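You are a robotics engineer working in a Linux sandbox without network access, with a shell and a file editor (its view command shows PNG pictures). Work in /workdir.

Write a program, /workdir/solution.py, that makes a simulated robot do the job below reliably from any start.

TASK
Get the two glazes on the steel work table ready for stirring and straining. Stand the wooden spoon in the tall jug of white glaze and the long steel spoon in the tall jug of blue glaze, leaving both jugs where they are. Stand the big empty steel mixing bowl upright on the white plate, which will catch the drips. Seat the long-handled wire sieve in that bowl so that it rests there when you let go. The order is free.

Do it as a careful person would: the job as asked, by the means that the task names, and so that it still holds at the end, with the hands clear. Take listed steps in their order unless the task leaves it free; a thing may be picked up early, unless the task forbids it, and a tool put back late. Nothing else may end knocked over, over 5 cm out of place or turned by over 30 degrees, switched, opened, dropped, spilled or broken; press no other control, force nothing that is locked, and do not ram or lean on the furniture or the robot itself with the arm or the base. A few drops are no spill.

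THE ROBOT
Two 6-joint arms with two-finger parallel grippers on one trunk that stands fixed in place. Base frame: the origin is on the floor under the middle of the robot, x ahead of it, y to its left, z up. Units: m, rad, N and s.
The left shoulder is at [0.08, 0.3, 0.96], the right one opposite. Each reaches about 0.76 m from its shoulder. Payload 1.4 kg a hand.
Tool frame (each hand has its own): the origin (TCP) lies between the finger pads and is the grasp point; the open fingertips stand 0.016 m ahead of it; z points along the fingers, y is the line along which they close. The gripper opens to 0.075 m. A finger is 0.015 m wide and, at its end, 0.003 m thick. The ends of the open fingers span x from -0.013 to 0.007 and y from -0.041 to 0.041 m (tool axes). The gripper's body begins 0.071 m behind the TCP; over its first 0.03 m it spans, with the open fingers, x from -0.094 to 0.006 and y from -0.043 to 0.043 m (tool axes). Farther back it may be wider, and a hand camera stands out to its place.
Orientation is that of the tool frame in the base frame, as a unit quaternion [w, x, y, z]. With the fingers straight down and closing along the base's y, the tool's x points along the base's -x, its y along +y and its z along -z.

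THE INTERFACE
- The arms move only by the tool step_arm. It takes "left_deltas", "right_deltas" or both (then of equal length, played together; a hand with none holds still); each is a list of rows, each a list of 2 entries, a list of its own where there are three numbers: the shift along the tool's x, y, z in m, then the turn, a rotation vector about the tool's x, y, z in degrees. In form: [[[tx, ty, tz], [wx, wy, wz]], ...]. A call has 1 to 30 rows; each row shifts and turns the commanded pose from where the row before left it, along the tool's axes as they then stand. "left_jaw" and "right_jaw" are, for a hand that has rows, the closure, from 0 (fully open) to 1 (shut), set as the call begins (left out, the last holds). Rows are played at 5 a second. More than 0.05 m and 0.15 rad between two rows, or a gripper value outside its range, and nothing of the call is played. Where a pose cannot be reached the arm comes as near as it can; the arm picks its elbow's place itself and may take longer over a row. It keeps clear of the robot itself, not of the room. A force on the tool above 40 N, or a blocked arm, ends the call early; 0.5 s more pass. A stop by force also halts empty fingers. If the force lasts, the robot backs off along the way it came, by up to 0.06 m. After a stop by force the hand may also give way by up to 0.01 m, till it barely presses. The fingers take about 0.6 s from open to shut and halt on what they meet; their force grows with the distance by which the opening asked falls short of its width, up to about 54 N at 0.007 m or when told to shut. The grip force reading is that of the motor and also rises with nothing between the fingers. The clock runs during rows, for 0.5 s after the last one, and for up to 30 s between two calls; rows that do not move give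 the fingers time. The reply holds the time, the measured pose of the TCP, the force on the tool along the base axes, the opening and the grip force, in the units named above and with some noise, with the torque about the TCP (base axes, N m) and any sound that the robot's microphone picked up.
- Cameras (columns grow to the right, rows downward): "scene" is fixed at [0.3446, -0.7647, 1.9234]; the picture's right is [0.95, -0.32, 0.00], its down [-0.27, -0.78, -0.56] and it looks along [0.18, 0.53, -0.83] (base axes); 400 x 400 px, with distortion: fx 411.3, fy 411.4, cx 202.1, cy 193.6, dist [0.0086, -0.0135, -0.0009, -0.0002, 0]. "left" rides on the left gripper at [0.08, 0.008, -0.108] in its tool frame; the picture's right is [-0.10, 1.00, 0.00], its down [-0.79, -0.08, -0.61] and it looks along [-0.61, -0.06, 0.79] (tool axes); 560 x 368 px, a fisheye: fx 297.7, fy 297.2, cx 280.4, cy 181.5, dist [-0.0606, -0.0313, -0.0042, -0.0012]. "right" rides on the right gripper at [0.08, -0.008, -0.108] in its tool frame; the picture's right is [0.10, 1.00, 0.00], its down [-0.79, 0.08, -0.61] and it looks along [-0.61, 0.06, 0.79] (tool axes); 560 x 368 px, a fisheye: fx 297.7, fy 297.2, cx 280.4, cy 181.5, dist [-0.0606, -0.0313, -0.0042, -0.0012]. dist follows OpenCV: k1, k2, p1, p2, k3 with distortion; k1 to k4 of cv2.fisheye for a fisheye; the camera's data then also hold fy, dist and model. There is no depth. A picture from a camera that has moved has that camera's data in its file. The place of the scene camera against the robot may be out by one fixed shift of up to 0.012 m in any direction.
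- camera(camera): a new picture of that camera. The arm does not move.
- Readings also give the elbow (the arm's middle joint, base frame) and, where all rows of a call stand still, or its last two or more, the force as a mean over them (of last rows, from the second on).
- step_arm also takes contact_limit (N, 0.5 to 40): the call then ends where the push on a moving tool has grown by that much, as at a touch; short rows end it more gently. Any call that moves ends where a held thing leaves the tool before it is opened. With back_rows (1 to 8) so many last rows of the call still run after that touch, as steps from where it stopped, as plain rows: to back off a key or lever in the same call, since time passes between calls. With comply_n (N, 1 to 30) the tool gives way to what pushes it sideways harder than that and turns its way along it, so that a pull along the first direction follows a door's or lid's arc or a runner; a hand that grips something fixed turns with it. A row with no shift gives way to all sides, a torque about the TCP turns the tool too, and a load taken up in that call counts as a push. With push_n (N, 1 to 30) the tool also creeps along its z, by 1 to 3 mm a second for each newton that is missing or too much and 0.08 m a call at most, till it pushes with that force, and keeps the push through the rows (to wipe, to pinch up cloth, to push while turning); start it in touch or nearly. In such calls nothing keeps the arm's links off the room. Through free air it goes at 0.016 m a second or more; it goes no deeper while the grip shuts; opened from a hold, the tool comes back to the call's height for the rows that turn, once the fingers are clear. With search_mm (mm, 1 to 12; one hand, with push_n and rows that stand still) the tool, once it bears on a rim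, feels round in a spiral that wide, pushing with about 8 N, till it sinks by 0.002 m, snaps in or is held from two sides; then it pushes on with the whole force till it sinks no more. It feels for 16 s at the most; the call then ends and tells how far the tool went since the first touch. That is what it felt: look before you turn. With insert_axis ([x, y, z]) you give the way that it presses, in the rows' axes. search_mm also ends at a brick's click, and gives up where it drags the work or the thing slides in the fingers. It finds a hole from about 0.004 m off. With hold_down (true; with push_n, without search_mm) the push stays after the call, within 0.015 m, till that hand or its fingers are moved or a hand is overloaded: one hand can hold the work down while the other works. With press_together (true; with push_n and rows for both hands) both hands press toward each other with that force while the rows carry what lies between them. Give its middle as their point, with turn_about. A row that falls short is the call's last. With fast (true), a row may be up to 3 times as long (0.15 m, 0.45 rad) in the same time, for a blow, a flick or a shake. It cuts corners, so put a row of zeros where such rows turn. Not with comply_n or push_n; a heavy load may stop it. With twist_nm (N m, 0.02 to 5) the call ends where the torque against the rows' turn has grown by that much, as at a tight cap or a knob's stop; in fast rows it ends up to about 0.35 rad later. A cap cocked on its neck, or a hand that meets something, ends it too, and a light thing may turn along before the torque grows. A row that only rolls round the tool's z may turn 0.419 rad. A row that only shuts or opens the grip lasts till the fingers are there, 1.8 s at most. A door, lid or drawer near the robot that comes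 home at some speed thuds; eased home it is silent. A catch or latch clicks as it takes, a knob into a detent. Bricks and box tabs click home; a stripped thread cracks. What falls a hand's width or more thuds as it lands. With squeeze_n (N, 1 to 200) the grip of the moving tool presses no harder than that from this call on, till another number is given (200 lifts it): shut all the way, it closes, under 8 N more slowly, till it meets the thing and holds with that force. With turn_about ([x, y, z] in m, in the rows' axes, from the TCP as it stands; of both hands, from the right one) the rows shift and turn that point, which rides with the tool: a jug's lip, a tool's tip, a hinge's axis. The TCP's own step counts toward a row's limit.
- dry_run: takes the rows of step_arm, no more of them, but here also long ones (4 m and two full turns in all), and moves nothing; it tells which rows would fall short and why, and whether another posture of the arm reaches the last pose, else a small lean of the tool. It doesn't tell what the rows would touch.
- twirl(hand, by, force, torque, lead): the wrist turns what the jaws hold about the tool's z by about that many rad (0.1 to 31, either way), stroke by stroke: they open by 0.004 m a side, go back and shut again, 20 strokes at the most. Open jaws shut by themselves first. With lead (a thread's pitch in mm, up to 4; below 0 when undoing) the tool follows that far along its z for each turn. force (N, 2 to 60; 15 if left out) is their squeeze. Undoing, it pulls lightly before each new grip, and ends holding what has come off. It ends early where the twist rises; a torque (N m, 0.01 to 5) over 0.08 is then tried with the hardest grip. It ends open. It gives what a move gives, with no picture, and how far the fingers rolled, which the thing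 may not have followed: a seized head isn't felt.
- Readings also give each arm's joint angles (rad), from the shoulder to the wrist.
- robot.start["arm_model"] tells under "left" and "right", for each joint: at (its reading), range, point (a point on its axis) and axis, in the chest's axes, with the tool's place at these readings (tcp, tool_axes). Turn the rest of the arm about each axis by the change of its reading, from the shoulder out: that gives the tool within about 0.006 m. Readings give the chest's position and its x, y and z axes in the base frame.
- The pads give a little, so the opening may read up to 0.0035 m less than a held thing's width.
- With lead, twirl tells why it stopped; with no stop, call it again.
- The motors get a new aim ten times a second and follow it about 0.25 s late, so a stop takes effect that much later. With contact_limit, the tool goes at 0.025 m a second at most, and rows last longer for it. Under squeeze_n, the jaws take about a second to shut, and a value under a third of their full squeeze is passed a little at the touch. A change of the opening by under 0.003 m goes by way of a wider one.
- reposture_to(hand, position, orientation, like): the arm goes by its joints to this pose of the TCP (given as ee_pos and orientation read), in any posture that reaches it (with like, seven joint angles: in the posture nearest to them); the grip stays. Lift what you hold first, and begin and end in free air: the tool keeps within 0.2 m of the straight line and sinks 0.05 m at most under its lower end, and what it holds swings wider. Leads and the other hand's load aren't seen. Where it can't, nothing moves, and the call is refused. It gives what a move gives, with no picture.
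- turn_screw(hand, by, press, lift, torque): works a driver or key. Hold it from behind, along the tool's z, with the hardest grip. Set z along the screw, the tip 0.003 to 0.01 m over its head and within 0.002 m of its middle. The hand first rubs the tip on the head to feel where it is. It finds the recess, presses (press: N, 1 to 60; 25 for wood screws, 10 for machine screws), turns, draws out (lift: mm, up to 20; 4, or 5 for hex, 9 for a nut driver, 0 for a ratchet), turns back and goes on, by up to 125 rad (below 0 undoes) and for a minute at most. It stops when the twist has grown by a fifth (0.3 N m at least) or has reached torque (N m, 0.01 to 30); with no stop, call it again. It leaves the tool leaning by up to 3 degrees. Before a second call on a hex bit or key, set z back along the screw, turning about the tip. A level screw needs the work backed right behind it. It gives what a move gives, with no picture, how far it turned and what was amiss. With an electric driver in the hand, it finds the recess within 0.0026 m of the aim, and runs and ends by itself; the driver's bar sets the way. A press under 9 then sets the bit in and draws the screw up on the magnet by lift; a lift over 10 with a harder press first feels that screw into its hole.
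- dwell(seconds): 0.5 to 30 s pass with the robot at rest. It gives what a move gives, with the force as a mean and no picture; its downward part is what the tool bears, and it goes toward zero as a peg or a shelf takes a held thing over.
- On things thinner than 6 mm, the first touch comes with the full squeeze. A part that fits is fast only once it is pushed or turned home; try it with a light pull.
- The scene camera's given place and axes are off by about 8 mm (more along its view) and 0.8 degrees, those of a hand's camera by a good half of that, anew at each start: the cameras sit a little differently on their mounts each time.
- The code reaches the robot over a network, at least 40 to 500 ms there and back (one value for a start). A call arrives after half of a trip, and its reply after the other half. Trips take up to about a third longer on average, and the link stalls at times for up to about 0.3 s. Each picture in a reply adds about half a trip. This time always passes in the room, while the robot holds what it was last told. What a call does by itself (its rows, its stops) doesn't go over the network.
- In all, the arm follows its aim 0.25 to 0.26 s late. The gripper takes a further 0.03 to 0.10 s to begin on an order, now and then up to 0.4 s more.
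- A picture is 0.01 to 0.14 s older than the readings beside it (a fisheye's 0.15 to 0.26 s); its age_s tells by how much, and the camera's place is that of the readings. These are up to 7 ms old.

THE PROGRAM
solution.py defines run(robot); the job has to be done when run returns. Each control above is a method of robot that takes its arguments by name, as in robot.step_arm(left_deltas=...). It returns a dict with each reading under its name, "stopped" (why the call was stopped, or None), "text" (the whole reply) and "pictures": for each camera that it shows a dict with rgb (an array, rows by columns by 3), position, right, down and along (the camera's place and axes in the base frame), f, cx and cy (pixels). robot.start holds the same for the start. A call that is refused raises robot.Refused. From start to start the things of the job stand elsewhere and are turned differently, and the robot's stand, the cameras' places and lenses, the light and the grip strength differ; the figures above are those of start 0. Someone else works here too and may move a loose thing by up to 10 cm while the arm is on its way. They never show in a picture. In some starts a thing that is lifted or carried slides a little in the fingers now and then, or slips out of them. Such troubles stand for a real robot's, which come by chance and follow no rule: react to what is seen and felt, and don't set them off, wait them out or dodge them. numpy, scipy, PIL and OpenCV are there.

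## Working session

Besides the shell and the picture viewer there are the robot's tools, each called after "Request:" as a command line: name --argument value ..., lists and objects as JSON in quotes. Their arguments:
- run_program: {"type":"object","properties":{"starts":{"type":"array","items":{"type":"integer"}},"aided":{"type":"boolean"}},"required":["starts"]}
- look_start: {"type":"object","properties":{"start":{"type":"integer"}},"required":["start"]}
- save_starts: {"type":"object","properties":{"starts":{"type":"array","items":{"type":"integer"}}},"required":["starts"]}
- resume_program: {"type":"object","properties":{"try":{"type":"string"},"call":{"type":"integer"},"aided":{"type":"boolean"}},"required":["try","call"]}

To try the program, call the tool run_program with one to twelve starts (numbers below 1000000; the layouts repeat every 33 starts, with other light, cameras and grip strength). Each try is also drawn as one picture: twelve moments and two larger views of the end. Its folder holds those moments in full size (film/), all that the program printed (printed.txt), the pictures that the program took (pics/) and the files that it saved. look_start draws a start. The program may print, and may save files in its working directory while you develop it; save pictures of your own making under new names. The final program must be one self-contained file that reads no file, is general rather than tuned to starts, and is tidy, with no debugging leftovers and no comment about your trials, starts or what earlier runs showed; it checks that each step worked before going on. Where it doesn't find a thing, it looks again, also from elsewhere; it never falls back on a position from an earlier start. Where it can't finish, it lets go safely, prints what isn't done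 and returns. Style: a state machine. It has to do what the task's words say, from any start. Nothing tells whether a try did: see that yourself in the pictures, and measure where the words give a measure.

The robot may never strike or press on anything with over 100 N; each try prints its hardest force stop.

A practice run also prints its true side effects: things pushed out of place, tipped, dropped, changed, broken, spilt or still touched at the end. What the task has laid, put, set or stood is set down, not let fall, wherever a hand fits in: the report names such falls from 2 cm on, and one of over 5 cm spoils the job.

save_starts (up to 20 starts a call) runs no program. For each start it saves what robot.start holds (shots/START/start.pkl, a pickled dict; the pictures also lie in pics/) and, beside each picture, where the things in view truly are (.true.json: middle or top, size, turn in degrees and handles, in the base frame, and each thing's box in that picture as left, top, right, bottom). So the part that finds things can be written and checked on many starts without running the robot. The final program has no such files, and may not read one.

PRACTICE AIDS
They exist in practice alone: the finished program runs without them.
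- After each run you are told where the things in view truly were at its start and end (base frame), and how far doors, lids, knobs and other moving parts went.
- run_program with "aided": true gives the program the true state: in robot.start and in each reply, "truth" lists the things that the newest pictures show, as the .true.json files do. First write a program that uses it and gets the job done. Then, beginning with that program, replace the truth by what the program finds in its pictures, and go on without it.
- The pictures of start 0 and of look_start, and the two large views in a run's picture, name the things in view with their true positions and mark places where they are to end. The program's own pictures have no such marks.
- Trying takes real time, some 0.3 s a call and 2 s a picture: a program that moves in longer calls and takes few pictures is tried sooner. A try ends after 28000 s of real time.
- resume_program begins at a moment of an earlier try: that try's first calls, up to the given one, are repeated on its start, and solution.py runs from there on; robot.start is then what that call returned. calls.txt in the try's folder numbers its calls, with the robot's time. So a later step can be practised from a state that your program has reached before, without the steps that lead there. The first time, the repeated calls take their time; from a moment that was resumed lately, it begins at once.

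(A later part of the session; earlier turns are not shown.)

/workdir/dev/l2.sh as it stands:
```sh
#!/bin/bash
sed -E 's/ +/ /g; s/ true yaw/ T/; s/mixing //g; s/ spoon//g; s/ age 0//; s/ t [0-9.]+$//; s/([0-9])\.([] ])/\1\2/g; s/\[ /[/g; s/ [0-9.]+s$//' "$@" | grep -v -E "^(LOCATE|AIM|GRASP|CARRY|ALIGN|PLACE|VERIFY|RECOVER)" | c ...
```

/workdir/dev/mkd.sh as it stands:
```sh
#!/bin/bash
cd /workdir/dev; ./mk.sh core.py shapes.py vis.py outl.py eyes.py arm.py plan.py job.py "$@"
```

```bash
cd /workdir/dev; cat job.py dbg.py drop.py only_sieve.py; cat t10.py p10.py l3.sh
```

```text
class State(enum.Enum):
    SURVEY = enum.auto()
    CHOOSE = enum.auto()
    LOCATE = enum.auto()
    APPROACH = enum.auto()
    AIM = enum.auto()
    GRASP = enum.auto()
    TURN = enum.auto()
    CARRY = enum.auto()
    ALIGN = enum.auto()
    PLACE = enum.auto()
    VERIFY = enum.auto()
    RECOVER = enum.auto()
    REVIEW = enum.auto()
    FINISH = enum.auto()
    END = enum.auto()


NARROW = 0.004
HELD = {BOWL: (0.003, 0.025), WOODEN: (0.006, 0.02), STEEL: (0.0007, 0.02), SIEVE: (0.001, 0.025)}
SWEEP = {"right": (-55, -30, -5, 20, 45), "left": (50, 25, 0, -28)}
MOST_TRIES = 8


class Job:
    """The state machine. Each state is a method that returns the next state or raises Setback."""

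    def __init__(self, robot):
        self.arms, self.room = [Arm(robot, "right"), Arm(robot, "left")], Room()
        self.arms[0].other, self.arms[1].other = self.arms[::-1]
        self.eyes = Eyes(robot, self.arms, self.room)
        self.tries, self.queried, self.reviewed = collections.Counter(), {}, False
        self.arm, self.name, self.way, self.grasp, self.placing = self.arms[0], None, None, None, None
        self.trail = []

    def run(self):
        state = State.SURVEY
        while state is not State.END:
            try:
                state = getattr(self, "on_" + state.name.lower())()
            except Setback as why:
                print(f"{state.name}: {why}")
                state = State.END if state is State.FINISH else State.CHOOSE if state is State.RECOVER else State.RECOVER
        for name, target in TARGET.items():
            if not self.room.settled(name):
                print(f"Not done: the {name} is not seen {'on' if target == PLATE else 'in'} the {target}.")

    def on_survey(self):
        for arm in self.arms:
            up = arm.solve(shifted(arm.home, UP * max(0.0, 1.0 - arm.home[2, 3])))[0]
            self.move(arm, [up, arm.raised(up, 0.1), arm.inverse(arm.aim(45 * np.sign(arm.base[1]), 0.26, 1.2, 50, 0, 0))[0]], opening=NARROW)
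        views = []
        for arm in self.arms:
            own = self.sweep(arm, SWEEP[arm.hand])
            arm.calibrate(own)
            views += own
        missing = [name for name in SURE if not self.eyes.search(name, views)]
        views.append(self.eyes.align())
        for name in missing:
            self.eyes.search(name, views)
        self.eyes.search_bottles(views)
        return State.CHOOSE

    def on_choose(self):
        left = [name for name in TARGET if not self.room.settled(name) and self.tries[name] < MOST_TRIES
                and (name != SIEVE or self.room.settled(BOWL))]
        if not left:
            return State.FINISH if self.reviewed else State.REVIEW
        self.name = min(left, key=lambda name: self.tries[name] // (MOST_TRIES // 2))
        self.tries[self.name] += 1
        return State.LOCATE

    def on_locate(self):
        for name in (BLUE, WHITE, TARGET[self.name], self.name):
            if name not in self.room.things or name in self.room.doubtful:
                self.find(name)
        if self.room.settled(self.name) or (self.name == SIEVE and not self.room.settled(BOWL)):
            return State.CHOOSE
        return State.APPROACH

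    def on_approach(self):
        self.arm, self.way, self.grasp = self.plan()
        self.go(self.arm, self.arm.raised(self.picking(), HOVER), self.way.opening)
        return State.AIM

    def on_aim(self):
        arm, name = self.arm, self.name
        for height in (HOVER, HOVER / 2):
            self.move(arm, [arm.trimmed(arm.raised(self.picking(), height))], 0.015)
            arm.settle(arm.raised(self.picking(), height), 0.004)
            view = self.eyes.look(arm)
            self.room.place(name, self.confirm(name, [view, self.eyes.look()]))
        if name == SIEVE:
            self.room.place(name, self.eyes.sighted(name, view, self.grasp))
        return State.GRASP

    def on_grasp(self):
        arm, name, q = self.arm, self.name, self.picking()
        arm.settle(arm.raised(q, HOVER / 2))
        self.move(arm, [arm.trimmed(arm.raised(q, 0.02))], 0.015)
        arm.follow([arm.trimmed(arm.raised(q, -0.012 * (name in LENGTH)))], 0.006)
        arm.grip(0.0)
        if not HELD[name][0] < arm.reading("opening") < HELD[name][1]:
            raise Setback(f"the fingers have not shut on the {name}")
        return State.CARRY if self.way.target else State.TURN

    def on_turn(self):
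        arm, name, room = self.arm, self.name, self.room
        goal = best_placing(arm, room, name, self.way, self.grasp)[2]
        if goal is None:
            raise Setback(f"no room to turn the {name}")
        path = arm.solve(blend(room.things[name], goal, np.linspace(0, 1, 7)) @ self.grasp)[0]
        stop = arm.follow([*arm.raised(path, 0.018), path[-1]], 0.012)
        room.place(name, arm.tool() @ np.linalg.inv(self.grasp) if stop else goal)
        room.doubtful.add(name)
        self.let_go(0.08, self.way.release)
        return State.CHOOSE

    def on_carry(self):
        arm, name = self.arm, self.name
        self.trail, self.placing = [self.picking()], None
        self.room.doubtful.add(name)
        if name == SIEVE:
            self.draw_in()
        self.carry([arm.raised(arm.aimed(), HOVER)], 0.012)
        self.bring_over()
        return State.ALIGN

    def on_align(self):
        arm, name = self.arm, self.name
        for _ in range(3):
            views = self.regard_load()
            load = apply(arm.tool(), held_balls(name, self.grasp)[:, :3])
            self.confirm(TARGET[name], [view.without([load]) for view in views])
            if self.bring_over() < 0.1:
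                break
        return State.PLACE

    def on_place(self):
        arm, name, q = self.arm, self.name, self.placing
        arm.settle(self.way.raised(arm, q, self.way.drop), 0.004)
        self.carry([arm.trimmed(self.way.raised(arm, q, 0.035))], 0.02)
        self.room.place(name, arm.tool_at(q) @ np.linalg.inv(self.grasp))
        if not arm.follow([arm.trimmed(q)], 0.006) and name != SIEVE:
            arm.follow([arm.raised(q, -0.008)], 0.006)
        self.let_go(0.14 if name in LENGTH else 0.08, self.way.release)
        return State.VERIFY

    def on_verify(self):
        self.room.doubtful.add(self.name)
        self.eyes.check(self.name, self.look_at(TARGET[self.name], (-12, 12)))
        return State.CHOOSE

    def on_recover(self):
        arm = self.arm
        if self.trail and arm.reading("opening") > HELD[self.name][0]:
            self.put_back()
        if self.name in self.room.things:
            self.room.doubtful.add(self.name)
        self.let_go(max(TABLE + 0.25 - arm.tool()[2, 3], 0.01) / 2, self.way.opening if self.way else NARROW)
        return State.CHOOSE

    def on_review(self):
        self.reviewed = True
        for pair in ((WOODEN, STEEL), (BOWL, SIEVE)):
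            settled = [name for name in pair if self.room.settled(name)]
            views = self.look_at(TARGET[settled[0]], (-15, 15)) if settled else []
            for name in settled:
                self.eyes.check(name, views)
        return State.CHOOSE

    def on_finish(self):
        for arm in self.arms:
            self.go(arm, arm.parked)
        return State.END

    def plan(self):
        """The arm, the handling and the grasp for the present thing; it is turned first where that is easier."""
        room, name = self.room, self.name
        for arm in self.by_nearness(name):
            way = handling(room, name)
            cost, grasp = best_grasp(arm, room, name, way)
            if cost > 2.5 and name in LENGTH:
                turning = turning_handling(arm, room, name, way)
                turning_cost, turning_grasp = best_grasp(arm, room, name, turning)
                if turning_cost + self.tries[name] < cost:
                    way, grasp = turning, turning_grasp
            if grasp is not None:
                return arm, way, grasp
        raise Setback(f"no way to take hold of the {name}")

    def confirm(self, name, views):
        """The thing's frame. Where it seems to have been moved it is sought anew, but only once for each place."""
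        last, frame = self.room.things[name], self.eyes.recheck(name, views, name == self.name)
        if frame is None and np.linalg.norm(last[:3, 3] - self.queried.get(name, np.inf)) > 0.012:
            self.queried[name] = last[:3, 3]
            self.room.doubtful.add(name)
            raise Setback(f"the {name} is not where it was")
        return last if frame is None else frame

    def picking(self):
        return self.arm.solve(self.room.things[self.name] @ self.grasp)[0]

    def draw_in(self):
        """Takes the sieve to where it can't roll off the table before it goes any higher."""
        arm, room = self.arm, self.room
        frames = low_way(arm, room, self.grasp, best_placing(arm, room, SIEVE, self.way, self.grasp)[2])
        self.carry(arm.trimmed(arm.solve(frames @ self.grasp)[0]), 0.012)
        room.things[SIEVE] = shifted(frames[-1], -SKIM * UP)
        self.trail = [self.picking(), arm.aimed()]
        self.regard_load()

    def regard_load(self):
        """Finds how the thing sits in the hand now. Returns the views."""
        views = self.eyes.watch() + ([] if self.name == BOWL else [self.eyes.look(self.arm)])
        grasp = self.eyes.held(self.arm, self.name, self.grasp, views)
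        if grasp is None:
            raise Setback(f"the {self.name} is not seen in the hand")
        self.grasp = grasp
        return views

    def bring_over(self):
        """Carries the thing to above its target. Returns by how much the plan for setting it down has changed."""
        arm, name, before = self.arm, self.name, self.placing
        self.placing = best_placing(arm, self.room, name, handling(self.room, name, True), self.grasp, before)[1]
        if self.placing is None:
            raise Setback(f"no way to set the {name} down as it is held")
        change = np.inf if before is None else abs(self.placing - before).max()
        if change >= 0.1:
            arm.load = held_balls(name, self.grasp)
            arm.load[:, 3] += 0.12 * np.linalg.norm(arm.load[:, :3], axis=1)
            level = None if name in LENGTH else self.grasp[2, :3]
            self.carry(route(arm, self.room, self.way.raised(arm, self.placing, self.way.drop + 0.03), (name,), level), 0.03)
        return change

    def carry(self, postures, step):
        self.trail += list(postures)
        self.move(self.arm, postures, step)
        if self.arm.reading("opening") < HELD[self.name][0]:
            raise Setback(f"the {self.name} has slipped out")

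    def put_back(self):
        """Takes the held thing back the way it came, going on after a stop, and lowers it to where it lay."""
        arm, (start, *way) = self.arm, self.trail
        if self.name == SIEVE and arm.leeway(self.picking()) > 0.03:
            start = self.picking()
        for _ in range(5):
            nearest = np.linalg.norm(way - arm.posture(), axis=1).argmin()
            if not arm.follow(way[nearest::-1], 0.025):
                break
        arm.follow([start], 0.01)

    def let_go(self, rise, opening):
        arm = self.arm
        arm.load, self.trail = np.zeros((0, 4)), []
        arm.grip(opening)
        arm.follow([arm.raised(arm.posture(), rise)], 0.015)

    def find(self, name):
        """Looks for the thing where it was last, then round that place, then over the whole table."""
        room, target = self.room, self.room.things.get(TARGET.get(name))
        rounds = [((-12, 12), 0.16), ((-35, -18, 0, 18, 35), 0.35)] if name in room.things else []
        for offsets, within in rounds + [(None, np.inf)]:
            views = self.look_at(name, offsets)
            if self.eyes.search(name, views, within):
                return
            if target is not None and (offsets is None or np.linalg.norm((room.things[name] - target)[:2, 3]) < 0.15):
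                self.eyes.check(name, views)
                if room.settled(name):
                    return
        room.things.pop(name, None)
        self.tries[self.name] += 2
        raise Setback(f"the {name} is nowhere to be seen")

    def look_at(self, name, offsets):
        """Views of a thing's place from these azimuths beside it; without offsets, of the whole table."""
        if offsets is None:
            views = [view for arm in self.arms for view in self.sweep(arm, np.add(SWEEP[arm.hand], 8))]
        else:
            arm = self.by_nearness(name)[0]
            views = self.sweep(arm, np.degrees(bearing(self.room.things[name][:3, 3] - arm.base)) + offsets)
        return views + self.eyes.watch()

    def sweep(self, arm, azimuths):
        """Views from above with the camera on either side of the hand. The arm ends parked."""
        poses = [arm.aim(azimuth, 0.41, 1.28, 62, -18, -110) for azimuth in azimuths]
        poses.append(arm.aim(azimuths[-1], 0.3, 1.25, 50, 0, 0))
        poses += [arm.aim(azimuth, 0.41, 1.28, 62, 18, 110) for azimuth in azimuths[::-1]]
        views = []
        for frame in poses:
            self.go(arm, arm.inverse(frame)[0], NARROW)
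            views.append(self.eyes.look(arm))
        self.go(arm, arm.parked)
        return views

    def by_nearness(self, name):
        return sorted(self.arms, key=lambda arm: np.linalg.norm(self.room.things[name][:3, 3] - arm.base))

    def go(self, arm, posture, opening=None):
        """Takes an empty hand to the posture, with the other arm out of the way."""
        if not arm.other.is_parked():
            self.move(arm.other, route(arm.other, self.room, arm.other.parked))
        self.arm = arm
        self.move(arm, route(arm, self.room, posture), opening=opening)

    def move(self, arm, postures, step=0.04, **options):
        stop = arm.follow(postures, step, **options)
        if stop:
            raise Setback(stop)


def run(robot):
    Job(robot).run()


# ---------------- development wrapper
import pickle, time
NAMES={'steel mixing bowl':(BOWL,0),'white plate':(PLATE,0),'sieve':(SIEVE,-0.061),'wooden spoon':(WOODEN,0),'serving spoon':(STEEL,0),'white glaze jug':(WHITE,0.0185),'blue glaze jug':(BLUE,0.0185)}
np.set_printoptions(precision=3,suppress=True,linewidth=200)
G=dict(n=0,truth={},t=0,last=None,rec=[],views={},fit=None)
def log(*a):
    with open('log.txt','a') as f: print(*a,file=f)
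class Proxy:
    def __init__(s,r): s.r=r; s.start=r.start; s.Refused=r.Refused; s.note(r.start)
    def note(s,r):
        G['t']=r.get('time_s',G['t']); t=r.get('truth') or []
        if isinstance(t,dict): t=t.get('things',t)
        for a in t:
            if a['name'] in NAMES:
                n=NAMES[a['name']][0]; o=G['truth'].get(n); a=dict(a,n=G['n'])
                if o and n!=G.get('busy') and (np.linalg.norm(np.subtract(a['centre'],o['centre']))>(0.015 if n==G.get('near') else 0.004) or abs((a['yaw']-o['yaw']+180)%360-180)>8): log('    !!MOVED',n,o['centre'],o['yaw'],o['tilt'],'->',a['centre'],a['yaw'],a['tilt'],'calls',o['n'],G['n'])
                G['truth'][n]=a
    def __getattr__(s,k):
        def f(**kw):
            r=getattr(s.r,k)(**kw); G['n']+=1; s.note(r)
            snd=[(a,b) for a,b in r.items() if 'sound' in a or 'heard' in a]
            if r.get('stopped') or snd: log('    STOP',G['n'],str(r.get('stopped'))[:70],snd or '')
            return r
        return f
def err(name,F):
    t=G['truth'].get(name)
    if F is None: return 'None'
    o='at %s yaw %.0f tilt %.0f'%(F[:3,3],np.degrees(bearing(F[:3,0])),np.degrees(np.arccos(np.clip(F[2,2],-1,1))))
    if not t: return o
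    off={v[0]:v[1] for v in NAMES.values()}[name]
    c=apply(F,np.array([[-off,0,t['size'][2]/2]]))[0]
    o+=' ERR %s'%((c-t['centre'])*1000).round()
    if 'handles' in t:
        h={WOODEN:(-0.059,0,0.006),STEEL:(-0.037,0,0.010),SIEVE:(0.169,0,0.061)}[name]
        o+=' h %s'%((apply(F,np.array([h]))[0]-t['handles'][0])*1000).round()
    return o+' true yaw %.0f tilt %.0f age %d'%(t['yaw'],t['tilt'],G['n']-t['n'])
def wrap(cls,name,after,before=None):
    f=getattr(cls,name)
    def g(s,*a,**k):
        b=before and before(s,*a,**k); r=f(s,*a,**k); after(s,r,b,*a,**k); return r
    setattr(cls,name,g)
def _look(s,r,b,arm=None): r.index=G['n']; r.camera=arm.hand if arm else 'scene'
wrap(Eyes,'look',_look)
def _fit(s,r,b,*a,**k): G['fit']=r
wrap(Looks,'best_fit',_fit)
def _ev(s,r,b,*a): G['ev']=r
wrap(Looks,'evidence',_ev)
def keep(kind):
    def before(s,*a,**k):
        views=[x for x in a if isinstance(x,list)][0]; vs=[]
        for v in views:
            d={k:x for k,x in v.__dict__.items() if k not in('rgb','fields','free')}; d['free']=cv2.imencode('.png',v.free)[1]; vs.append(d)
        args=[(x.hand,x.tool(),x.reading('opening')) if isinstance(x,Arm) else x for x in a if not isinstance(x,list)]
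        G['rec'].append(dict(kind=kind,n=G['n'],views=vs,args=args,things=dict(s.room.things),doubtful=set(s.room.doubtful),truth=dict(G['truth'])))
        return time.process_time()
    return before
def dt(b): return '%.1fs'%(time.process_time()-b)
wrap(Eyes,'search',lambda s,r,b,name,*a:log('  search',name,r,'%.2f'%G['fit'][1],err(name,s.room.things[name] if r else G['fit'][0]),dt(b)),keep('search'))
wrap(Eyes,'search_bottles',lambda s,r,b,*a:log('  bottles',*[f[:2,3] for f in s.room.bottles]),keep('bottles'))
wrap(Eyes,'recheck',lambda s,r,b,name,*a:log('  recheck',name,'%.2f'%G['pl'],'seen %.0f'%G['ev'][1].sum(),err(name,r)),keep('recheck'))
def _held(s,r,b,arm,name,grasp,views):
    d=np.linalg.inv(grasp)@np.linalg.inv(G['fit'][0])@arm.tool(); d=np.linalg.inv(d)
    log('  held',name,'%.2f'%G['fit'][1],'shift',(d[:3,3]*1000).round(),'turn',np.degrees(rotvec(d[:3,:3])).round(),'open',arm.reading('opening'),err(name,G['fit'][0]),dt(b))
wrap(Eyes,'held',_held,keep('held'))
def _sg(s,r,b,name,view,grasp):
    d=np.linalg.inv(s.room.things[name]@grasp)@G['fit'][0]@grasp; a,n=G['ev'].sum((1,2)); log('  sighted %.2f of %.0f'%(a/(n+1e-3),n),(d[:3,3]*1000).round(),err(name,r))
wrap(Eyes,'sighted',_sg)
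wrap(Job,'draw_in',lambda s,r,b:log('  drawn in',err(SIEVE,s.room.things[SIEVE]),'open',s.arm.reading('opening')))
wrap(Eyes,'standing',lambda s,r,b,name,*a:log('  standing',name,'%.2f'%G['fit'][1],err(name,G['fit'][0])),keep('standing'))
wrap(Eyes,'seated',lambda s,r,b,*a:log('  seated','%.2f'%G['fit'][1],err(SIEVE,G['fit'][0])),keep('seated'))
wrap(Eyes,'align',lambda s,r,b:log('  aligned',r.camera,(s.correction[:3,3]*1000).round(),np.degrees(rotvec(s.correction[:3,:3])).round(1)))
def _pl(s,r,b,*a): G['pl']=r
wrap(Looks,'plausibility',_pl)
wrap(Arm,'calibrate',lambda s,r,b,v:log('  calibrated',s.hand,np.degrees(s.turn_error).round(1)))
wrap(Arm,'grip',lambda s,r,b,o,*a:log('  grip',o,*a,'->',s.reading('opening'),'call',G['n']))
wrap(Job,'plan',lambda s,r,b:log('  plan',r[0].hand,'TURN' if r[1].target is None else 'direct',r[2][:3,3],r[2][:3,2].round(2),np.degrees(r[0].solve(s.room.things[s.name]@r[2])[0]).round(),dt(b)),lambda s:time.process_time())
wrap(Job,'bring_over',lambda s,r,b:log('  over change %.2f'%r,np.degrees(s.placing).round(),dt(b)),lambda s:time.process_time())
def _state(k):
    def before(s):
        G['busy']=s.name if k in('carry','align','place','turn','verify') else None
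        G['near']=s.name if k=='grasp' else None
        if k!='choose': log(k.upper(),s.name,'call',G['n'],'t',G['t'])
    wrap(Job,'on_'+k,lambda *a:None,before)
for _k in State:
    if _k is not State.END: _state(_k.name.lower())
_print=print
def print(*a,**k):
    if 'file' not in k: log('PRINT',*a)
    _print(*a,**k)
def run(robot):
    job=Job(Proxy(robot))
    try: job.run()
    finally:
        pickle.dump(G['rec'],open('rec.pkl','wb')); log('END',G['n'],G['t'],dict(job.tries),'cpu %.0f'%time.process_time())
# development: let the sieve go on purpose, to practise the recovery
_carry=Job.carry; D=dict(done=0,stage=None,count=0,rng=None)
def _oc(s):
    if D['rng'] is None: D['rng']=np.random.default_rng(int(abs(s.arm.home[:3,3]).sum()*1e5))
    D['count']=0; D['stage']=D['rng'].choice([1,2,2,3,3]) if s.name==SIEVE and D['done']<3 else None
wrap(Job,'on_carry',lambda *a:None,_oc)
def carry(s,postures,step):
    D['count']+=1
    if D['count']!=D['stage']: return _carry(s,postures,step)
    D['done']+=1; D['stage']=None; f=D['rng'].uniform(0.2,1.0)
    P=np.array([s.arm.aimed(),*postures]); k=f*(len(P)-1); i=int(k); P=[*P[1:i+1],P[i]+(k-i)*(P[min(i+1,len(P)-1)]-P[i])]
    _carry(s,P,step); s.eyes.look(); t=G['truth'][SIEVE]; log('  DROP stage',D['count'],'%.2f'%f,t['centre'],t['yaw'],t['tilt'])
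    s.arm.grip(0.032); s.arm.grip(0.032); s.eyes.look(); t=G['truth'][SIEVE]; log('  DROPPED',t['centre'],t['yaw'],t['tilt'],'age',G['n']-t['n'])
    s.arm.grip(0.0); raise Setback('dropped on purpose')
Job.carry=carry
# development: leave the spoons alone
def _skip(s,r,b,*a): s.tries[WOODEN]=s.tries[STEEL]=MOST_TRIES
wrap(Job,'__init__',_skip)
from dv import *
import sys
bf=Looks.best_fit; L=[]
def spy(s,*a,**k): r=bf(s,*a,**k); L.append(r); return r
Looks.best_fit=spy
ims=[];lab=[]
for run in ['027_start211','027_start200','027_start204','027_start225','027_start228','026_start211','027_start218','027_start215','027_start223']:
  for r in [r for r in records(run,'search') if r['args'][0]==SIEVE and SIEVE in r['things'] and r['truth'][SIEVE]['tilt']>10][:1]:
    L.clear(); e=eyes_for(r); vs=r['load'](); t0=time.time(); ok=e.search(SIEVE,vs,*r['args'][1:]); t=r['truth'][SIEVE]; F=L[-1][0]
    vs=e.unhidden(vs,SIEVE); a,s=LOOKS[SIEVE].evidence(vs,F[None],1.5)[:,0]
    print(run,r['n'],ok,['%.2f'%b for F,b in L],'tilt %.0f yaw %.0f'%(np.degrees(np.arccos(F[2,2])),np.degrees(bearing(F[:3,0]))),perr(SIEVE,F,t)[0].round(),t['yaw'],t['tilt'],a/s,s.round(),flush=True)
    if t['centre'][2]>0.5:
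      for v in sorted(vs,key=lambda v:-v.shows(apply(F,LOOKS[SIEVE].probes[:,:3])))[:3]:
        im=shown(v,2); draw(im,v,edges(SIEVE),F,(255,0,0),2); c=np.int32(v.project(apply(F,0.08*UP[None]))[0]*2); im=cv2.copyMakeBorder(im,200,200,200,200,0); ims.append(im[c[1]+30:c[1]+370,c[0]+30:c[0]+370]); lab.append(run[9:])
montage(ims,6,'/tmp/m.png',lab)
from dv import *
import sys
for s in map(int,sys.argv[1:]) if sys.argv[1:] else range(33):
    st,tr=load(s); room=truth_room(tr); arm=Arm(Fake(st),'left')
    if PLATE not in room.things: room.place(PLATE,moved(.465,.11,.9))
    room.place(BOWL,room.things[PLATE]@moved(0,0,.005))
    for name,yaw in ((WOODEN,-5),(STEEL,26)): room.place(name,moved(*room.things[TARGET[name]][:3,3])@turned(2,yaw)@moved(0,0,0.009)@turned(1,108.0)@moved(-LENGTH[name]/2,0,-0.008))
    t0=time.time(); way=handling(room,SIEVE); c,g=best_grasp(arm,room,SIEVE,way); F=room.things[SIEVE]
    o='%2d (%.2f %.2f) yaw %4.0f c %.1f'%(s,*F[:2,3],np.degrees(bearing(F[:3,0])),c)
    if g is not None:
        c2,q,goal=best_placing(arm,room,SIEVE,way,g)
        o+=' around %.0f slant %.0f pick %s -> yaw %.0f c %.1f %s %.1fs'%(np.degrees(bearing(g[:3,3])),np.degrees(np.arccos(-g[2,2])),np.degrees(arm.solve(F@g)[0]).round(),np.degrees(bearing(goal[:3,0])),c2,np.degrees(q).round(),time.time()-t0)
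    print(o,flush=True)
#!/bin/bash
# log excerpt: run from-pattern count
./l2.sh ../runs/$1/log.txt | sed -E 's/ at \[[^]]*\] yaw [-0-9]+//; s/stopped in row ([0-9]+) \((right|left) hand\): the held thing left.*/row \1 LEFT TOOL/; s/ h \[[^]]*\]//; s/ seen [0-9]+//; s/ tilt 0//g' | grep -v "^PRINT.*LEFT TOOL" | awk -v p="$2" -v n="$3" '$0~p&&!s{s=1} s&&c<n{print;c++}'
```

```bash
cd /workdir/dev; ./mkd.sh dbg.py only_sieve.py drop.py; wc -l ../solution.py
```

```text
1606 ../solution.py
```

Request:
run_program --starts '[200,204,211,215,223,225,228]' --aided true

```text
start 200: the program ran to its end; ended at 530 s after 261 calls; force stops 0; side effects: none; picture: runs/029_start200/film.png
truly, at the start (base frame, m): wooden spoon middle [0.46, -0.38, 0.908], turned 90.0 degrees; white glaze jug middle [0.482, -0.151, 1.002], turned -75.0 degrees; serving spoon middle [0.52, -0.4, 0.911], turned 90.0 degrees; blue glaze jug middle [0.492, -0.018, 1.0], turned 16.0 degrees; steel mixing bowl middle [0.65, -0.4, 0.962], turned 90.0 degrees; plate top [0.515, 0.21, 0.905], turned 90.0 degrees; sieve middle [0.419, 0.556, 0.946], turned -172.0 degrees; teal gel colour middle [0.478, -0.597, 0.956], turned 85.0 degrees; white plate middle [0.515, 0.21, 0.913], turned 90.0 degrees; egg yellow gel colour middle [0.49, -0.649, 0.956], turned 100.0 degrees; lid middle [0.478, -0.597, 1.008], turned 85.0 degrees; white gel colour middle [0.478, -0.701, 0.956], turned 115.0 degrees; lid middle [0.49, -0.649, 1.008], turned 100.0 degrees; lid middle [0.478, -0.701, 1.008], turned 115.0 degrees; red rubber spatula middle [0.534, -0.817, 1.02], turned 101.0 degrees; utensil crock middle [0.54, -0.84, 0.98], turned 90.0 degrees
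truly, at the end (base frame, m): wooden spoon middle [0.46, -0.38, 0.908], turned 90.0 degrees; white glaze jug middle [0.482, -0.151, 1.002], turned -75.0 degrees; serving spoon middle [0.52, -0.4, 0.911], turned 90.0 degrees; blue glaze jug middle [0.492, -0.018, 1.0], turned 16.0 degrees; steel mixing bowl middle [0.52, 0.21, 0.967], turned 123.0 degrees; sieve middle [0.528, 0.288, 0.991], turned 93.0 degrees; lid middle [0.478, -0.597, 1.008], turned 85.0 degrees; lid middle [0.49, -0.649, 1.008], turned 100.0 degrees; lid middle [0.478, -0.701, 1.008], turned 115.0 degrees; teal gel colour middle [0.478, -0.597, 0.956], turned 85.0 degrees; egg yellow gel colour middle [0.49, -0.649, 0.956], turned 100.0 degrees
CARRY: dropped on purpose
CARRY: dropped on purpose
CARRY: dropped on purpose
Not done: the wooden spoon is not seen in the white jug.
Not done: the steel spoon is not seen in the blue jug.

start 204: the program ran to its end; ended at 517 s after 261 calls; force stops 0; side effects: none; picture: runs/029_start204/film.png
truly, at the start (base frame, m): wooden spoon middle [0.46, -0.43, 0.908], turned 90.0 degrees; white glaze jug middle [0.482, -0.201, 1.002], turned -75.0 degrees; griddle stand middle [-1.065, -0.272, 0.325], turned 90.0 degrees; serving spoon middle [0.52, -0.45, 0.911], turned 90.0 degrees; blue glaze jug middle [0.492, -0.068, 1.0], turned 16.0 degrees; steel mixing bowl middle [0.65, -0.45, 0.962], turned 90.0 degrees; plate top [0.515, 0.16, 0.905], turned 90.0 degrees; sieve middle [0.528, 0.463, 0.946], turned 178.0 degrees; white plate middle [0.515, 0.16, 0.913], turned 90.0 degrees; teal gel colour middle [0.478, -0.647, 0.956], turned 85.0 degrees; large sponge crumb middle [0.492, 0.012, 0.904], turned 110.0 degrees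; lid middle [0.478, -0.647, 1.008], turned 85.0 degrees; egg yellow gel colour middle [0.49, -0.699, 0.956], turned 100.0 degrees; lid middle [0.49, -0.699, 1.008], turned 100.0 degrees; white gel colour middle [0.478, -0.751, 0.956], turned 115.0 degrees; lid middle [0.478, -0.751, 1.008], turned 115.0 degrees
truly, at the end (base frame, m): wooden spoon middle [0.46, -0.43, 0.908], turned 90.0 degrees; white glaze jug middle [0.482, -0.201, 1.002], turned -75.0 degrees; griddle stand middle [-1.065, -0.272, 0.325], turned 90.0 degrees; serving spoon middle [0.52, -0.45, 0.911], turned 90.0 degrees; blue glaze jug middle [0.492, -0.068, 1.0], turned 16.0 degrees; steel mixing bowl middle [0.515, 0.167, 0.967], turned 132.0 degrees; plate top [0.515, 0.16, 0.905], turned 90.0 degrees; sieve middle [0.514, 0.247, 0.991], turned 98.0 degrees; lid middle [0.478, -0.647, 1.008], turned 85.0 degrees; lid middle [0.49, -0.699, 1.008], turned 100.0 degrees; teal gel colour middle [0.478, -0.647, 0.956], turned 85.0 degrees; lid middle [0.478, -0.751, 1.008], turned 115.0 degrees
CARRY: dropped on purpose
CARRY: dropped on purpose
CARRY: dropped on purpose
Not done: the wooden spoon is not seen in the white jug.
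Not done: the steel spoon is not seen in the blue jug.

start 211: the program ran to its end; ended at 622 s after 336 calls; force stops 0; side effects: sieve on the floor; picture: runs/029_start211/film.png
truly, at the start (base frame, m): wooden spoon middle [0.46, -0.38, 0.908], turned 90.0 degrees; white glaze jug middle [0.482, -0.151, 1.002], turned -75.0 degrees; serving spoon middle [0.52, -0.4, 0.911], turned 90.0 degrees; blue glaze jug middle [0.492, -0.018, 1.0], turned 16.0 degrees; steel mixing bowl middle [0.65, -0.4, 0.962], turned 90.0 degrees; plate top [0.515, 0.21, 0.905], turned 90.0 degrees; sieve middle [0.483, 0.527, 0.946], turned -91.0 degrees; teal gel colour middle [0.478, -0.597, 0.956], turned 85.0 degrees; white plate middle [0.515, 0.21, 0.913], turned 90.0 degrees; egg yellow gel colour middle [0.49, -0.649, 0.956], turned 100.0 degrees; lid middle [0.478, -0.597, 1.008], turned 85.0 degrees; white gel colour middle [0.478, -0.701, 0.956], turned 115.0 degrees; lid middle [0.49, -0.649, 1.008], turned 100.0 degrees; lid middle [0.478, -0.701, 1.008], turned 115.0 degrees; red rubber spatula middle [0.534, -0.817, 1.02], turned 101.0 degrees; utensil crock middle [0.54, -0.84, 0.98], turned 90.0 degrees
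truly, at the end (base frame, m): wooden spoon middle [0.46, -0.38, 0.908], turned 90.0 degrees; white glaze jug middle [0.482, -0.151, 1.002], turned -75.0 degrees; serving spoon middle [0.52, -0.4, 0.911], turned 90.0 degrees; blue glaze jug middle [0.492, -0.018, 1.0], turned 16.0 degrees; steel mixing bowl middle [0.519, 0.214, 0.967], turned 130.0 degrees; plate top [0.515, 0.21, 0.905], turned 90.0 degrees; sieve middle [0.368, 0.733, 0.029], turned -22.0 degrees; lid middle [0.478, -0.597, 1.008], turned 85.0 degrees; lid middle [0.478, -0.701, 1.008], turned 115.0 degrees; teal gel colour middle [0.478, -0.597, 0.956], turned 85.0 degrees; egg yellow gel colour middle [0.49, -0.649, 0.956], turned 100.0 degrees
CARRY: dropped on purpose
CARRY: dropped on purpose
CARRY: dropped on purpose
LOCATE: the sieve is nowhere to be seen
LOCATE: the sieve is nowhere to be seen
Not done: the wooden spoon is not seen in the white jug.
Not done: the steel spoon is not seen in the blue jug.
Not done: the sieve is not seen in the mixing bowl.

start 215: the program ran to its end; ended at 431 s after 212 calls; force stops 0; side effects: none; picture: runs/029_start215/film.png
truly, at the start (base frame, m): wooden spoon middle [0.46, -0.43, 0.908], turned 90.0 degrees; white glaze jug middle [0.482, -0.201, 1.002], turned -75.0 degrees; serving spoon middle [0.52, -0.45, 0.911], turned 90.0 degrees; blue glaze jug middle [0.492, -0.068, 1.0], turned 16.0 degrees; steel mixing bowl middle [0.65, -0.45, 0.962], turned 90.0 degrees; plate top [0.515, 0.16, 0.905], turned 90.0 degrees; sieve middle [0.431, 0.467, 0.946], turned -170.0 degrees; white plate middle [0.515, 0.16, 0.913], turned 90.0 degrees; teal gel colour middle [0.478, -0.647, 0.956], turned 85.0 degrees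; large sponge crumb middle [0.492, 0.012, 0.904], turned 110.0 degrees; lid middle [0.478, -0.647, 1.008], turned 85.0 degrees; egg yellow gel colour middle [0.49, -0.699, 0.956], turned 100.0 degrees; white gel colour middle [0.478, -0.751, 0.956], turned 115.0 degrees
truly, at the end (base frame, m): wooden spoon middle [0.46, -0.43, 0.908], turned 90.0 degrees; white glaze jug middle [0.482, -0.201, 1.002], turned -75.0 degrees; serving spoon middle [0.52, -0.45, 0.911], turned 90.0 degrees; blue glaze jug middle [0.492, -0.068, 1.0], turned 16.0 degrees; steel mixing bowl middle [0.53, 0.148, 0.967], turned 126.0 degrees; sieve middle [0.5, 0.218, 0.99], turned 111.0 degrees; lid middle [0.478, -0.647, 1.008], turned 85.0 degrees; teal gel colour middle [0.478, -0.647, 0.956], turned 85.0 degrees; lid middle [0.478, -0.751, 1.008], turned 115.0 degrees
CARRY: dropped on purpose
Not done: the wooden spoon is not seen in the white jug.
Not done: the steel spoon is not seen in the blue jug.

start 223: the program ran to its end; ended at 463 s after 243 calls; force stops 0; side effects: none; picture: runs/029_start223/film.png
truly, at the start (base frame, m): wooden spoon middle [0.46, -0.38, 0.908], turned 90.0 degrees; white glaze jug middle [0.482, -0.151, 1.002], turned -75.0 degrees; serving spoon middle [0.52, -0.4, 0.911], turned 90.0 degrees; blue glaze jug middle [0.492, -0.018, 1.0], turned 16.0 degrees; steel mixing bowl middle [0.65, -0.4, 0.962], turned 90.0 degrees; plate top [0.515, 0.21, 0.905], turned 90.0 degrees; sieve middle [0.526, 0.535, 0.946], turned 176.0 degrees; teal gel colour middle [0.478, -0.597, 0.956], turned 85.0 degrees; white plate middle [0.515, 0.21, 0.913], turned 90.0 degrees; egg yellow gel colour middle [0.49, -0.649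, 0.956], turned 100.0 degrees; lid middle [0.478, -0.597, 1.008], turned 85.0 degrees; white gel colour middle [0.478, -0.701, 0.956], turned 115.0 degrees; lid middle [0.49, -0.649, 1.008], turned 100.0 degrees; lid middle [0.478, -0.701, 1.008], turned 115.0 degrees; red rubber spatula middle [0.534, -0.817, 1.02], turned 101.0 degrees; utensil crock middle [0.54, -0.84, 0.98], turned 90.0 degrees
truly, at the end (base frame, m): wooden spoon middle [0.46, -0.38, 0.908], turned 90.0 degrees; white glaze jug middle [0.482, -0.151, 1.002], turned -75.0 degrees; serving spoon middle [0.52, -0.4, 0.911], turned 90.0 degrees; blue glaze jug middle [0.492, -0.018, 1.0], turned 16.0 degrees; steel mixing bowl middle [0.512, 0.217, 0.967], turned 144.0 degrees; plate top [0.515, 0.21, 0.905], turned 90.0 degrees; sieve middle [0.443, 0.553, 0.913], turned -152.0 degrees; lid middle [0.478, -0.597, 1.008], turned 85.0 degrees; lid middle [0.49, -0.649, 1.008], turned 100.0 degrees; lid middle [0.478, -0.701, 1.008], turned 115.0 degrees; teal gel colour middle [0.478, -0.597, 0.956], turned 85.0 degrees; egg yellow gel colour middle [0.49, -0.649, 0.956], turned 100.0 degrees
CARRY: dropped on purpose
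APPROACH: no way to take hold of the sieve
APPROACH: no way to take hold of the sieve
APPROACH: no way to take hold of the sieve
APPROACH: no way to take hold of the sieve
APPROACH: no way to take hold of the sieve
APPROACH: no way to take hold of the sieve
APPROACH: no way to take hold of the sieve
Not done: the wooden spoon is not seen in the white jug.
Not done: the steel spoon is not seen in the blue jug.
Not done: the sieve is not seen in the mixing bowl.

start 225: the program ran to its end; ended at 518 s after 261 calls; force stops 0; side effects: none; picture: runs/029_start225/film.png
truly, at the start (base frame, m): wooden spoon middle [0.41, -0.48, 0.908], turned 90.0 degrees; white glaze jug middle [0.432, -0.251, 1.002], turned -75.0 degrees; griddle stand middle [-1.115, -0.322, 0.325], turned 90.0 degrees; serving spoon middle [0.667, -0.401, 0.911], turned -3.0 degrees; blue glaze jug middle [0.442, -0.118, 1.0], turned 16.0 degrees; steel mixing bowl middle [0.66, -0.531, 0.962], turned -3.0 degrees; plate top [0.465, 0.11, 0.905], turned 90.0 degrees; sieve middle [0.48, 0.44, 0.946], turned -180.0 degrees; teal gel colour middle [0.428, -0.697, 0.956], turned 85.0 degrees; white plate middle [0.465, 0.11, 0.913], turned 90.0 degrees; lid middle [0.428, -0.697, 1.008], turned 85.0 degrees; egg yellow gel colour middle [0.44, -0.749, 0.956], turned 100.0 degrees; white gel colour middle [0.428, -0.801, 0.956], turned 115.0 degrees; lid middle [0.44, -0.749, 1.008], turned 100.0 degrees; lid middle [0.428, -0.801, 1.008], turned 115.0 degrees; red rubber spatula middle [0.484, -0.917, 1.02], turned 101.0 degrees
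truly, at the end (base frame, m): wooden spoon middle [0.41, -0.48, 0.908], turned 90.0 degrees; white glaze jug middle [0.432, -0.251, 1.002], turned -75.0 degrees; griddle stand middle [-1.115, -0.322, 0.325], turned 90.0 degrees; serving spoon middle [0.667, -0.401, 0.911], turned -3.0 degrees; blue glaze jug middle [0.442, -0.118, 1.0], turned 16.0 degrees; steel mixing bowl middle [0.457, 0.112, 0.967], turned 37.0 degrees; plate top [0.465, 0.11, 0.905], turned 90.0 degrees; sieve middle [0.463, 0.195, 0.991], turned 91.0 degrees; lid middle [0.428, -0.697, 1.008], turned 85.0 degrees; lid middle [0.44, -0.749, 1.008], turned 100.0 degrees
truly, parts that move: glucose pump slides from 0 (shut) to 22 (open) mm: -0 at the start, -0 to -0 on the way, -0 at the end; blender key slides from 0 (shut) to 2 (open) mm: -0 at the start, -0 to -0 on the way, -0 at the end
CARRY: dropped on purpose
CARRY: dropped on purpose
CARRY: dropped on purpose
Not done: the wooden spoon is not seen in the white jug.
Not done: the steel spoon is not seen in the blue jug.

start 228: the program ran to its end; ended at 679 s after 359 calls; force stops 0; side effects: sieve on the floor; sieve was dropped, not set down; picture: runs/029_start228/film.png
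truly, at the start (base frame, m): wooden spoon middle [0.46, -0.43, 0.908], turned 90.0 degrees; white glaze jug middle [0.482, -0.201, 1.002], turned -75.0 degrees; griddle stand middle [-1.065, -0.272, 0.325], turned 90.0 degrees; serving spoon middle [0.52, -0.45, 0.911], turned 90.0 degrees; blue glaze jug middle [0.492, -0.068, 1.0], turned 16.0 degrees; steel mixing bowl middle [0.65, -0.45, 0.962], turned 90.0 degrees; plate top [0.515, 0.16, 0.905], turned 90.0 degrees; sieve middle [0.411, 0.503, 0.946], turned -155.0 degrees; white plate middle [0.515, 0.16, 0.913], turned 90.0 degrees; teal gel colour middle [0.478, -0.647, 0.956], turned 85.0 degrees; large sponge crumb middle [0.492, 0.012, 0.904], turned 110.0 degrees; lid middle [0.478, -0.647, 1.008], turned 85.0 degrees; egg yellow gel colour middle [0.49, -0.699, 0.956], turned 100.0 degrees; lid middle [0.49, -0.699, 1.008], turned 100.0 degrees; white gel colour middle [0.478, -0.751, 0.956], turned 115.0 degrees; lid middle [0.478, -0.751, 1.008], turned 115.0 degrees
truly, at the end (base frame, m): wooden spoon middle [0.46, -0.43, 0.908], turned 90.0 degrees; white glaze jug middle [0.482, -0.201, 1.002], turned -75.0 degrees; griddle stand middle [-1.065, -0.272, 0.325], turned 90.0 degrees; serving spoon middle [0.52, -0.45, 0.911], turned 90.0 degrees; blue glaze jug middle [0.492, -0.068, 1.0], turned 16.0 degrees; steel mixing bowl middle [0.514, 0.175, 0.967], turned 133.0 degrees; plate top [0.515, 0.16, 0.905], turned 90.0 degrees; sieve middle [0.292, 0.521, 0.029], turned -10.0 degrees; lid middle [0.478, -0.647, 1.008], turned 85.0 degrees; lid middle [0.49, -0.699, 1.008], turned 100.0 degrees; teal gel colour middle [0.478, -0.647, 0.956], turned 85.0 degrees
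CARRY: dropped on purpose
AIM: the sieve is not where it was
GRASP: the fingers have not shut on the sieve
LOCATE: the sieve is nowhere to be seen
LOCATE: the sieve is nowhere to be seen
Not done: the wooden spoon is not seen in the white jug.
Not done: the steel spoon is not seen in the blue jug.
Not done: the sieve is not seen in the mixing bowl.
```

```bash
cd /workdir/dev; for s in 200 204 211 215 223 225 228; do echo == $s; grep -E "DROP" ../runs/029_start$s/log.txt; done; ./l3.sh 029_start228 'DROP' 40; ./l3.sh 029_start223 'DROP' 14
```

```text
== 200
  DROP stage 2 0.26 [0.517, 0.581, 0.977] 123.0 7
  DROPPED [0.485, 0.567, 0.929] 156.0 31 age 0
  DROP stage 2 0.76 [0.548, 0.563, 1.045] 110.0 9
  DROPPED [0.52, 0.577, 0.939] 120.0 15 age 0
  DROP stage 2 0.62 [0.528, 0.56, 1.026] 115.0 5
  DROPPED [0.495, 0.56, 0.939] 115.0 15 age 0
== 204
  DROP stage 2 0.39 [0.533, 0.501, 0.993] 131.0 4
  DROPPED [0.518, 0.523, 0.939] 133.0 16 age 0
  DROP stage 2 0.23 [0.546, 0.53, 0.973] 101.0 3
  DROPPED [0.547, 0.535, 0.939] 106.0 15 age 0
  DROP stage 3 0.22 [0.544, 0.46, 1.121] 98.0 13
  DROPPED [0.504, 0.502, 0.94] 105.0 18 age 0
== 211
  DROP stage 1 0.41 [0.469, 0.513, 0.953] -98.0 8
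  DROPPED [0.462, 0.505, 0.942] -105.0 10 age 0
  DROP stage 1 0.48 [0.475, 0.519, 0.943] -102.0 13
  DROPPED [0.477, 0.515, 0.939] -103.0 15 age 0
  DROP stage 3 0.82 [0.443, 0.367, 1.144] 137.0 17
  DROPPED [0.368, 0.733, 0.029] -22.0 174 age 0
== 215
  DROP stage 3 0.60 [0.468, 0.313, 1.202] 115.0 20
  DROPPED [0.5, 0.218, 0.99] 111.0 24 age 0
== 223
  DROP stage 3 0.47 [0.523, 0.445, 1.151] 117.0 20
  DROPPED [0.444, 0.552, 0.916] -159.0 59 age 0
== 225
  DROP stage 2 0.94 [0.559, 0.453, 1.068] 121.0 7
  DROPPED [0.537, 0.497, 0.939] 124.0 17 age 0
  DROP stage 3 0.49 [0.497, 0.343, 1.126] 104.0 11
  DROPPED [0.473, 0.389, 0.939] 116.0 15 age 0
  DROP stage 2 0.28 [0.522, 0.443, 0.985] 100.0 6
  DROPPED [0.515, 0.447, 0.939] 103.0 15 age 0
== 228
  DROP stage 1 0.81 [0.476, 0.52, 0.95] 156.0 8
  DROPPED [0.46, 0.523, 0.932] 163.0 25 age 0
 DROP stage 1 0.81 [0.476, 0.52, 0.95] 156.0 8
 grip 0.032 -> 0.032 call 101
 grip 0.032 -> 0.032 call 102
 DROPPED [0.46, 0.523, 0.932] 163.0 25
 grip 0.0 -> 0.004 call 104
PRINT CARRY: dropped on purpose
 !!MOVED sieve [0.511, 0.527, 0.941] 130.0 17 -> [0.416, 0.517, 0.939] -177.0 15 calls 104 105
 !!MOVED sieve [0.416, 0.517, 0.939] -177.0 15 -> [0.426, 0.525, 0.937] -177.0 18 calls 105 106
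 !!MOVED sieve [0.426, 0.525, 0.937] -177.0 18 -> [0.42, 0.49, 0.914] -138.0 62 calls 106 107
 grip 0.05 -> 0.0496 call 107
 search sieve False 0.35 tilt 33 ERR [1 -25 15] T -139 tilt 64
 search sieve True 0.39 ERR [1 -47 33] T -139 tilt 64
APPROACH sieve call 148
 plan left direct [0.039 0.071 0.06 ] [-0.52 0.02 -0.86] [13 34 52 76 26 -32]
 recheck sieve 0.45 None
PRINT AIM: the sieve is not where it was
 grip 0.05 -> 0.05 call 153
 search sieve False 0.36 tilt 33 ERR [2 -25 14] T -139 tilt 64
 search sieve True 0.39 ERR [1 -47 33] T -139 tilt 64
APPROACH sieve call 194
 plan left direct [0.039 0.071 0.06 ] [-0.52 0.02 -0.86] [13 35 52 76 26 -32]
 recheck sieve 0.45 None
 recheck sieve 0.27 None
 sighted 0.29 of 37 [-5 -11 -11] ERR [1 -47 33] T -139 tilt 64
 !!MOVED sieve [0.421, 0.491, 0.916] -132.0 57 -> [0.292, 0.521, 0.029] -10.0 174 calls 206 207
 STOP 207 None [('heard', 'thud, thud')]
 grip 0.0 -> 0.0 call 207
PRINT GRASP: the fingers have not shut on the sieve
 grip 0.05 -> 0.0496 call 208
 search sieve False 0.24 tilt 12 ERR [171 118 912] T -10 tilt 174
 search sieve False 0.25 tilt 14 ERR [169 123 909] T -10 tilt 174
 search sieve False 0.36 tilt 16 ERR [463 68 909] T -10 tilt 174
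 search bowl True 0.74 ERR [-0 -4 1] T 133
 seated 0.21 tilt 23 ERR [316 -394 975] T -10 tilt 174
PRINT LOCATE: the sieve is nowhere to be seen
 grip 0.05 -> 0.0504 call 295
 search sieve False 0.25 ERR [397 116 918] T -10 tilt 174
 search bowl True 0.75 ERR [-1 -4 1] T 133
 seated 0.20 tilt 23 ERR [316 -395 975] T -10 tilt 174
PRINT LOCATE: the sieve is nowhere to be seen
 DROP stage 3 0.47 [0.523, 0.445, 1.151] 117.0 20
 STOP 110 None [('heard', 'thud')]
 grip 0.032 -> 0.0325 call 110
 grip 0.032 -> 0.0325 call 111
 DROPPED [0.444, 0.552, 0.916] -159.0 59
 grip 0.0 -> 0.0 call 113
PRINT CARRY: dropped on purpose
 grip 0.05 -> 0.0496 call 114
 search sieve True 0.49 tilt 64 ERR [-3 11 5] T -152 tilt 64
APPROACH sieve call 129
PRINT APPROACH: no way to take hold of the sieve
 grip 0.05 -> 0.0496 call 130
 search sieve True 0.51 tilt 64 ERR [-1 3 5] T -152 tilt 64
APPROACH sieve call 145
```

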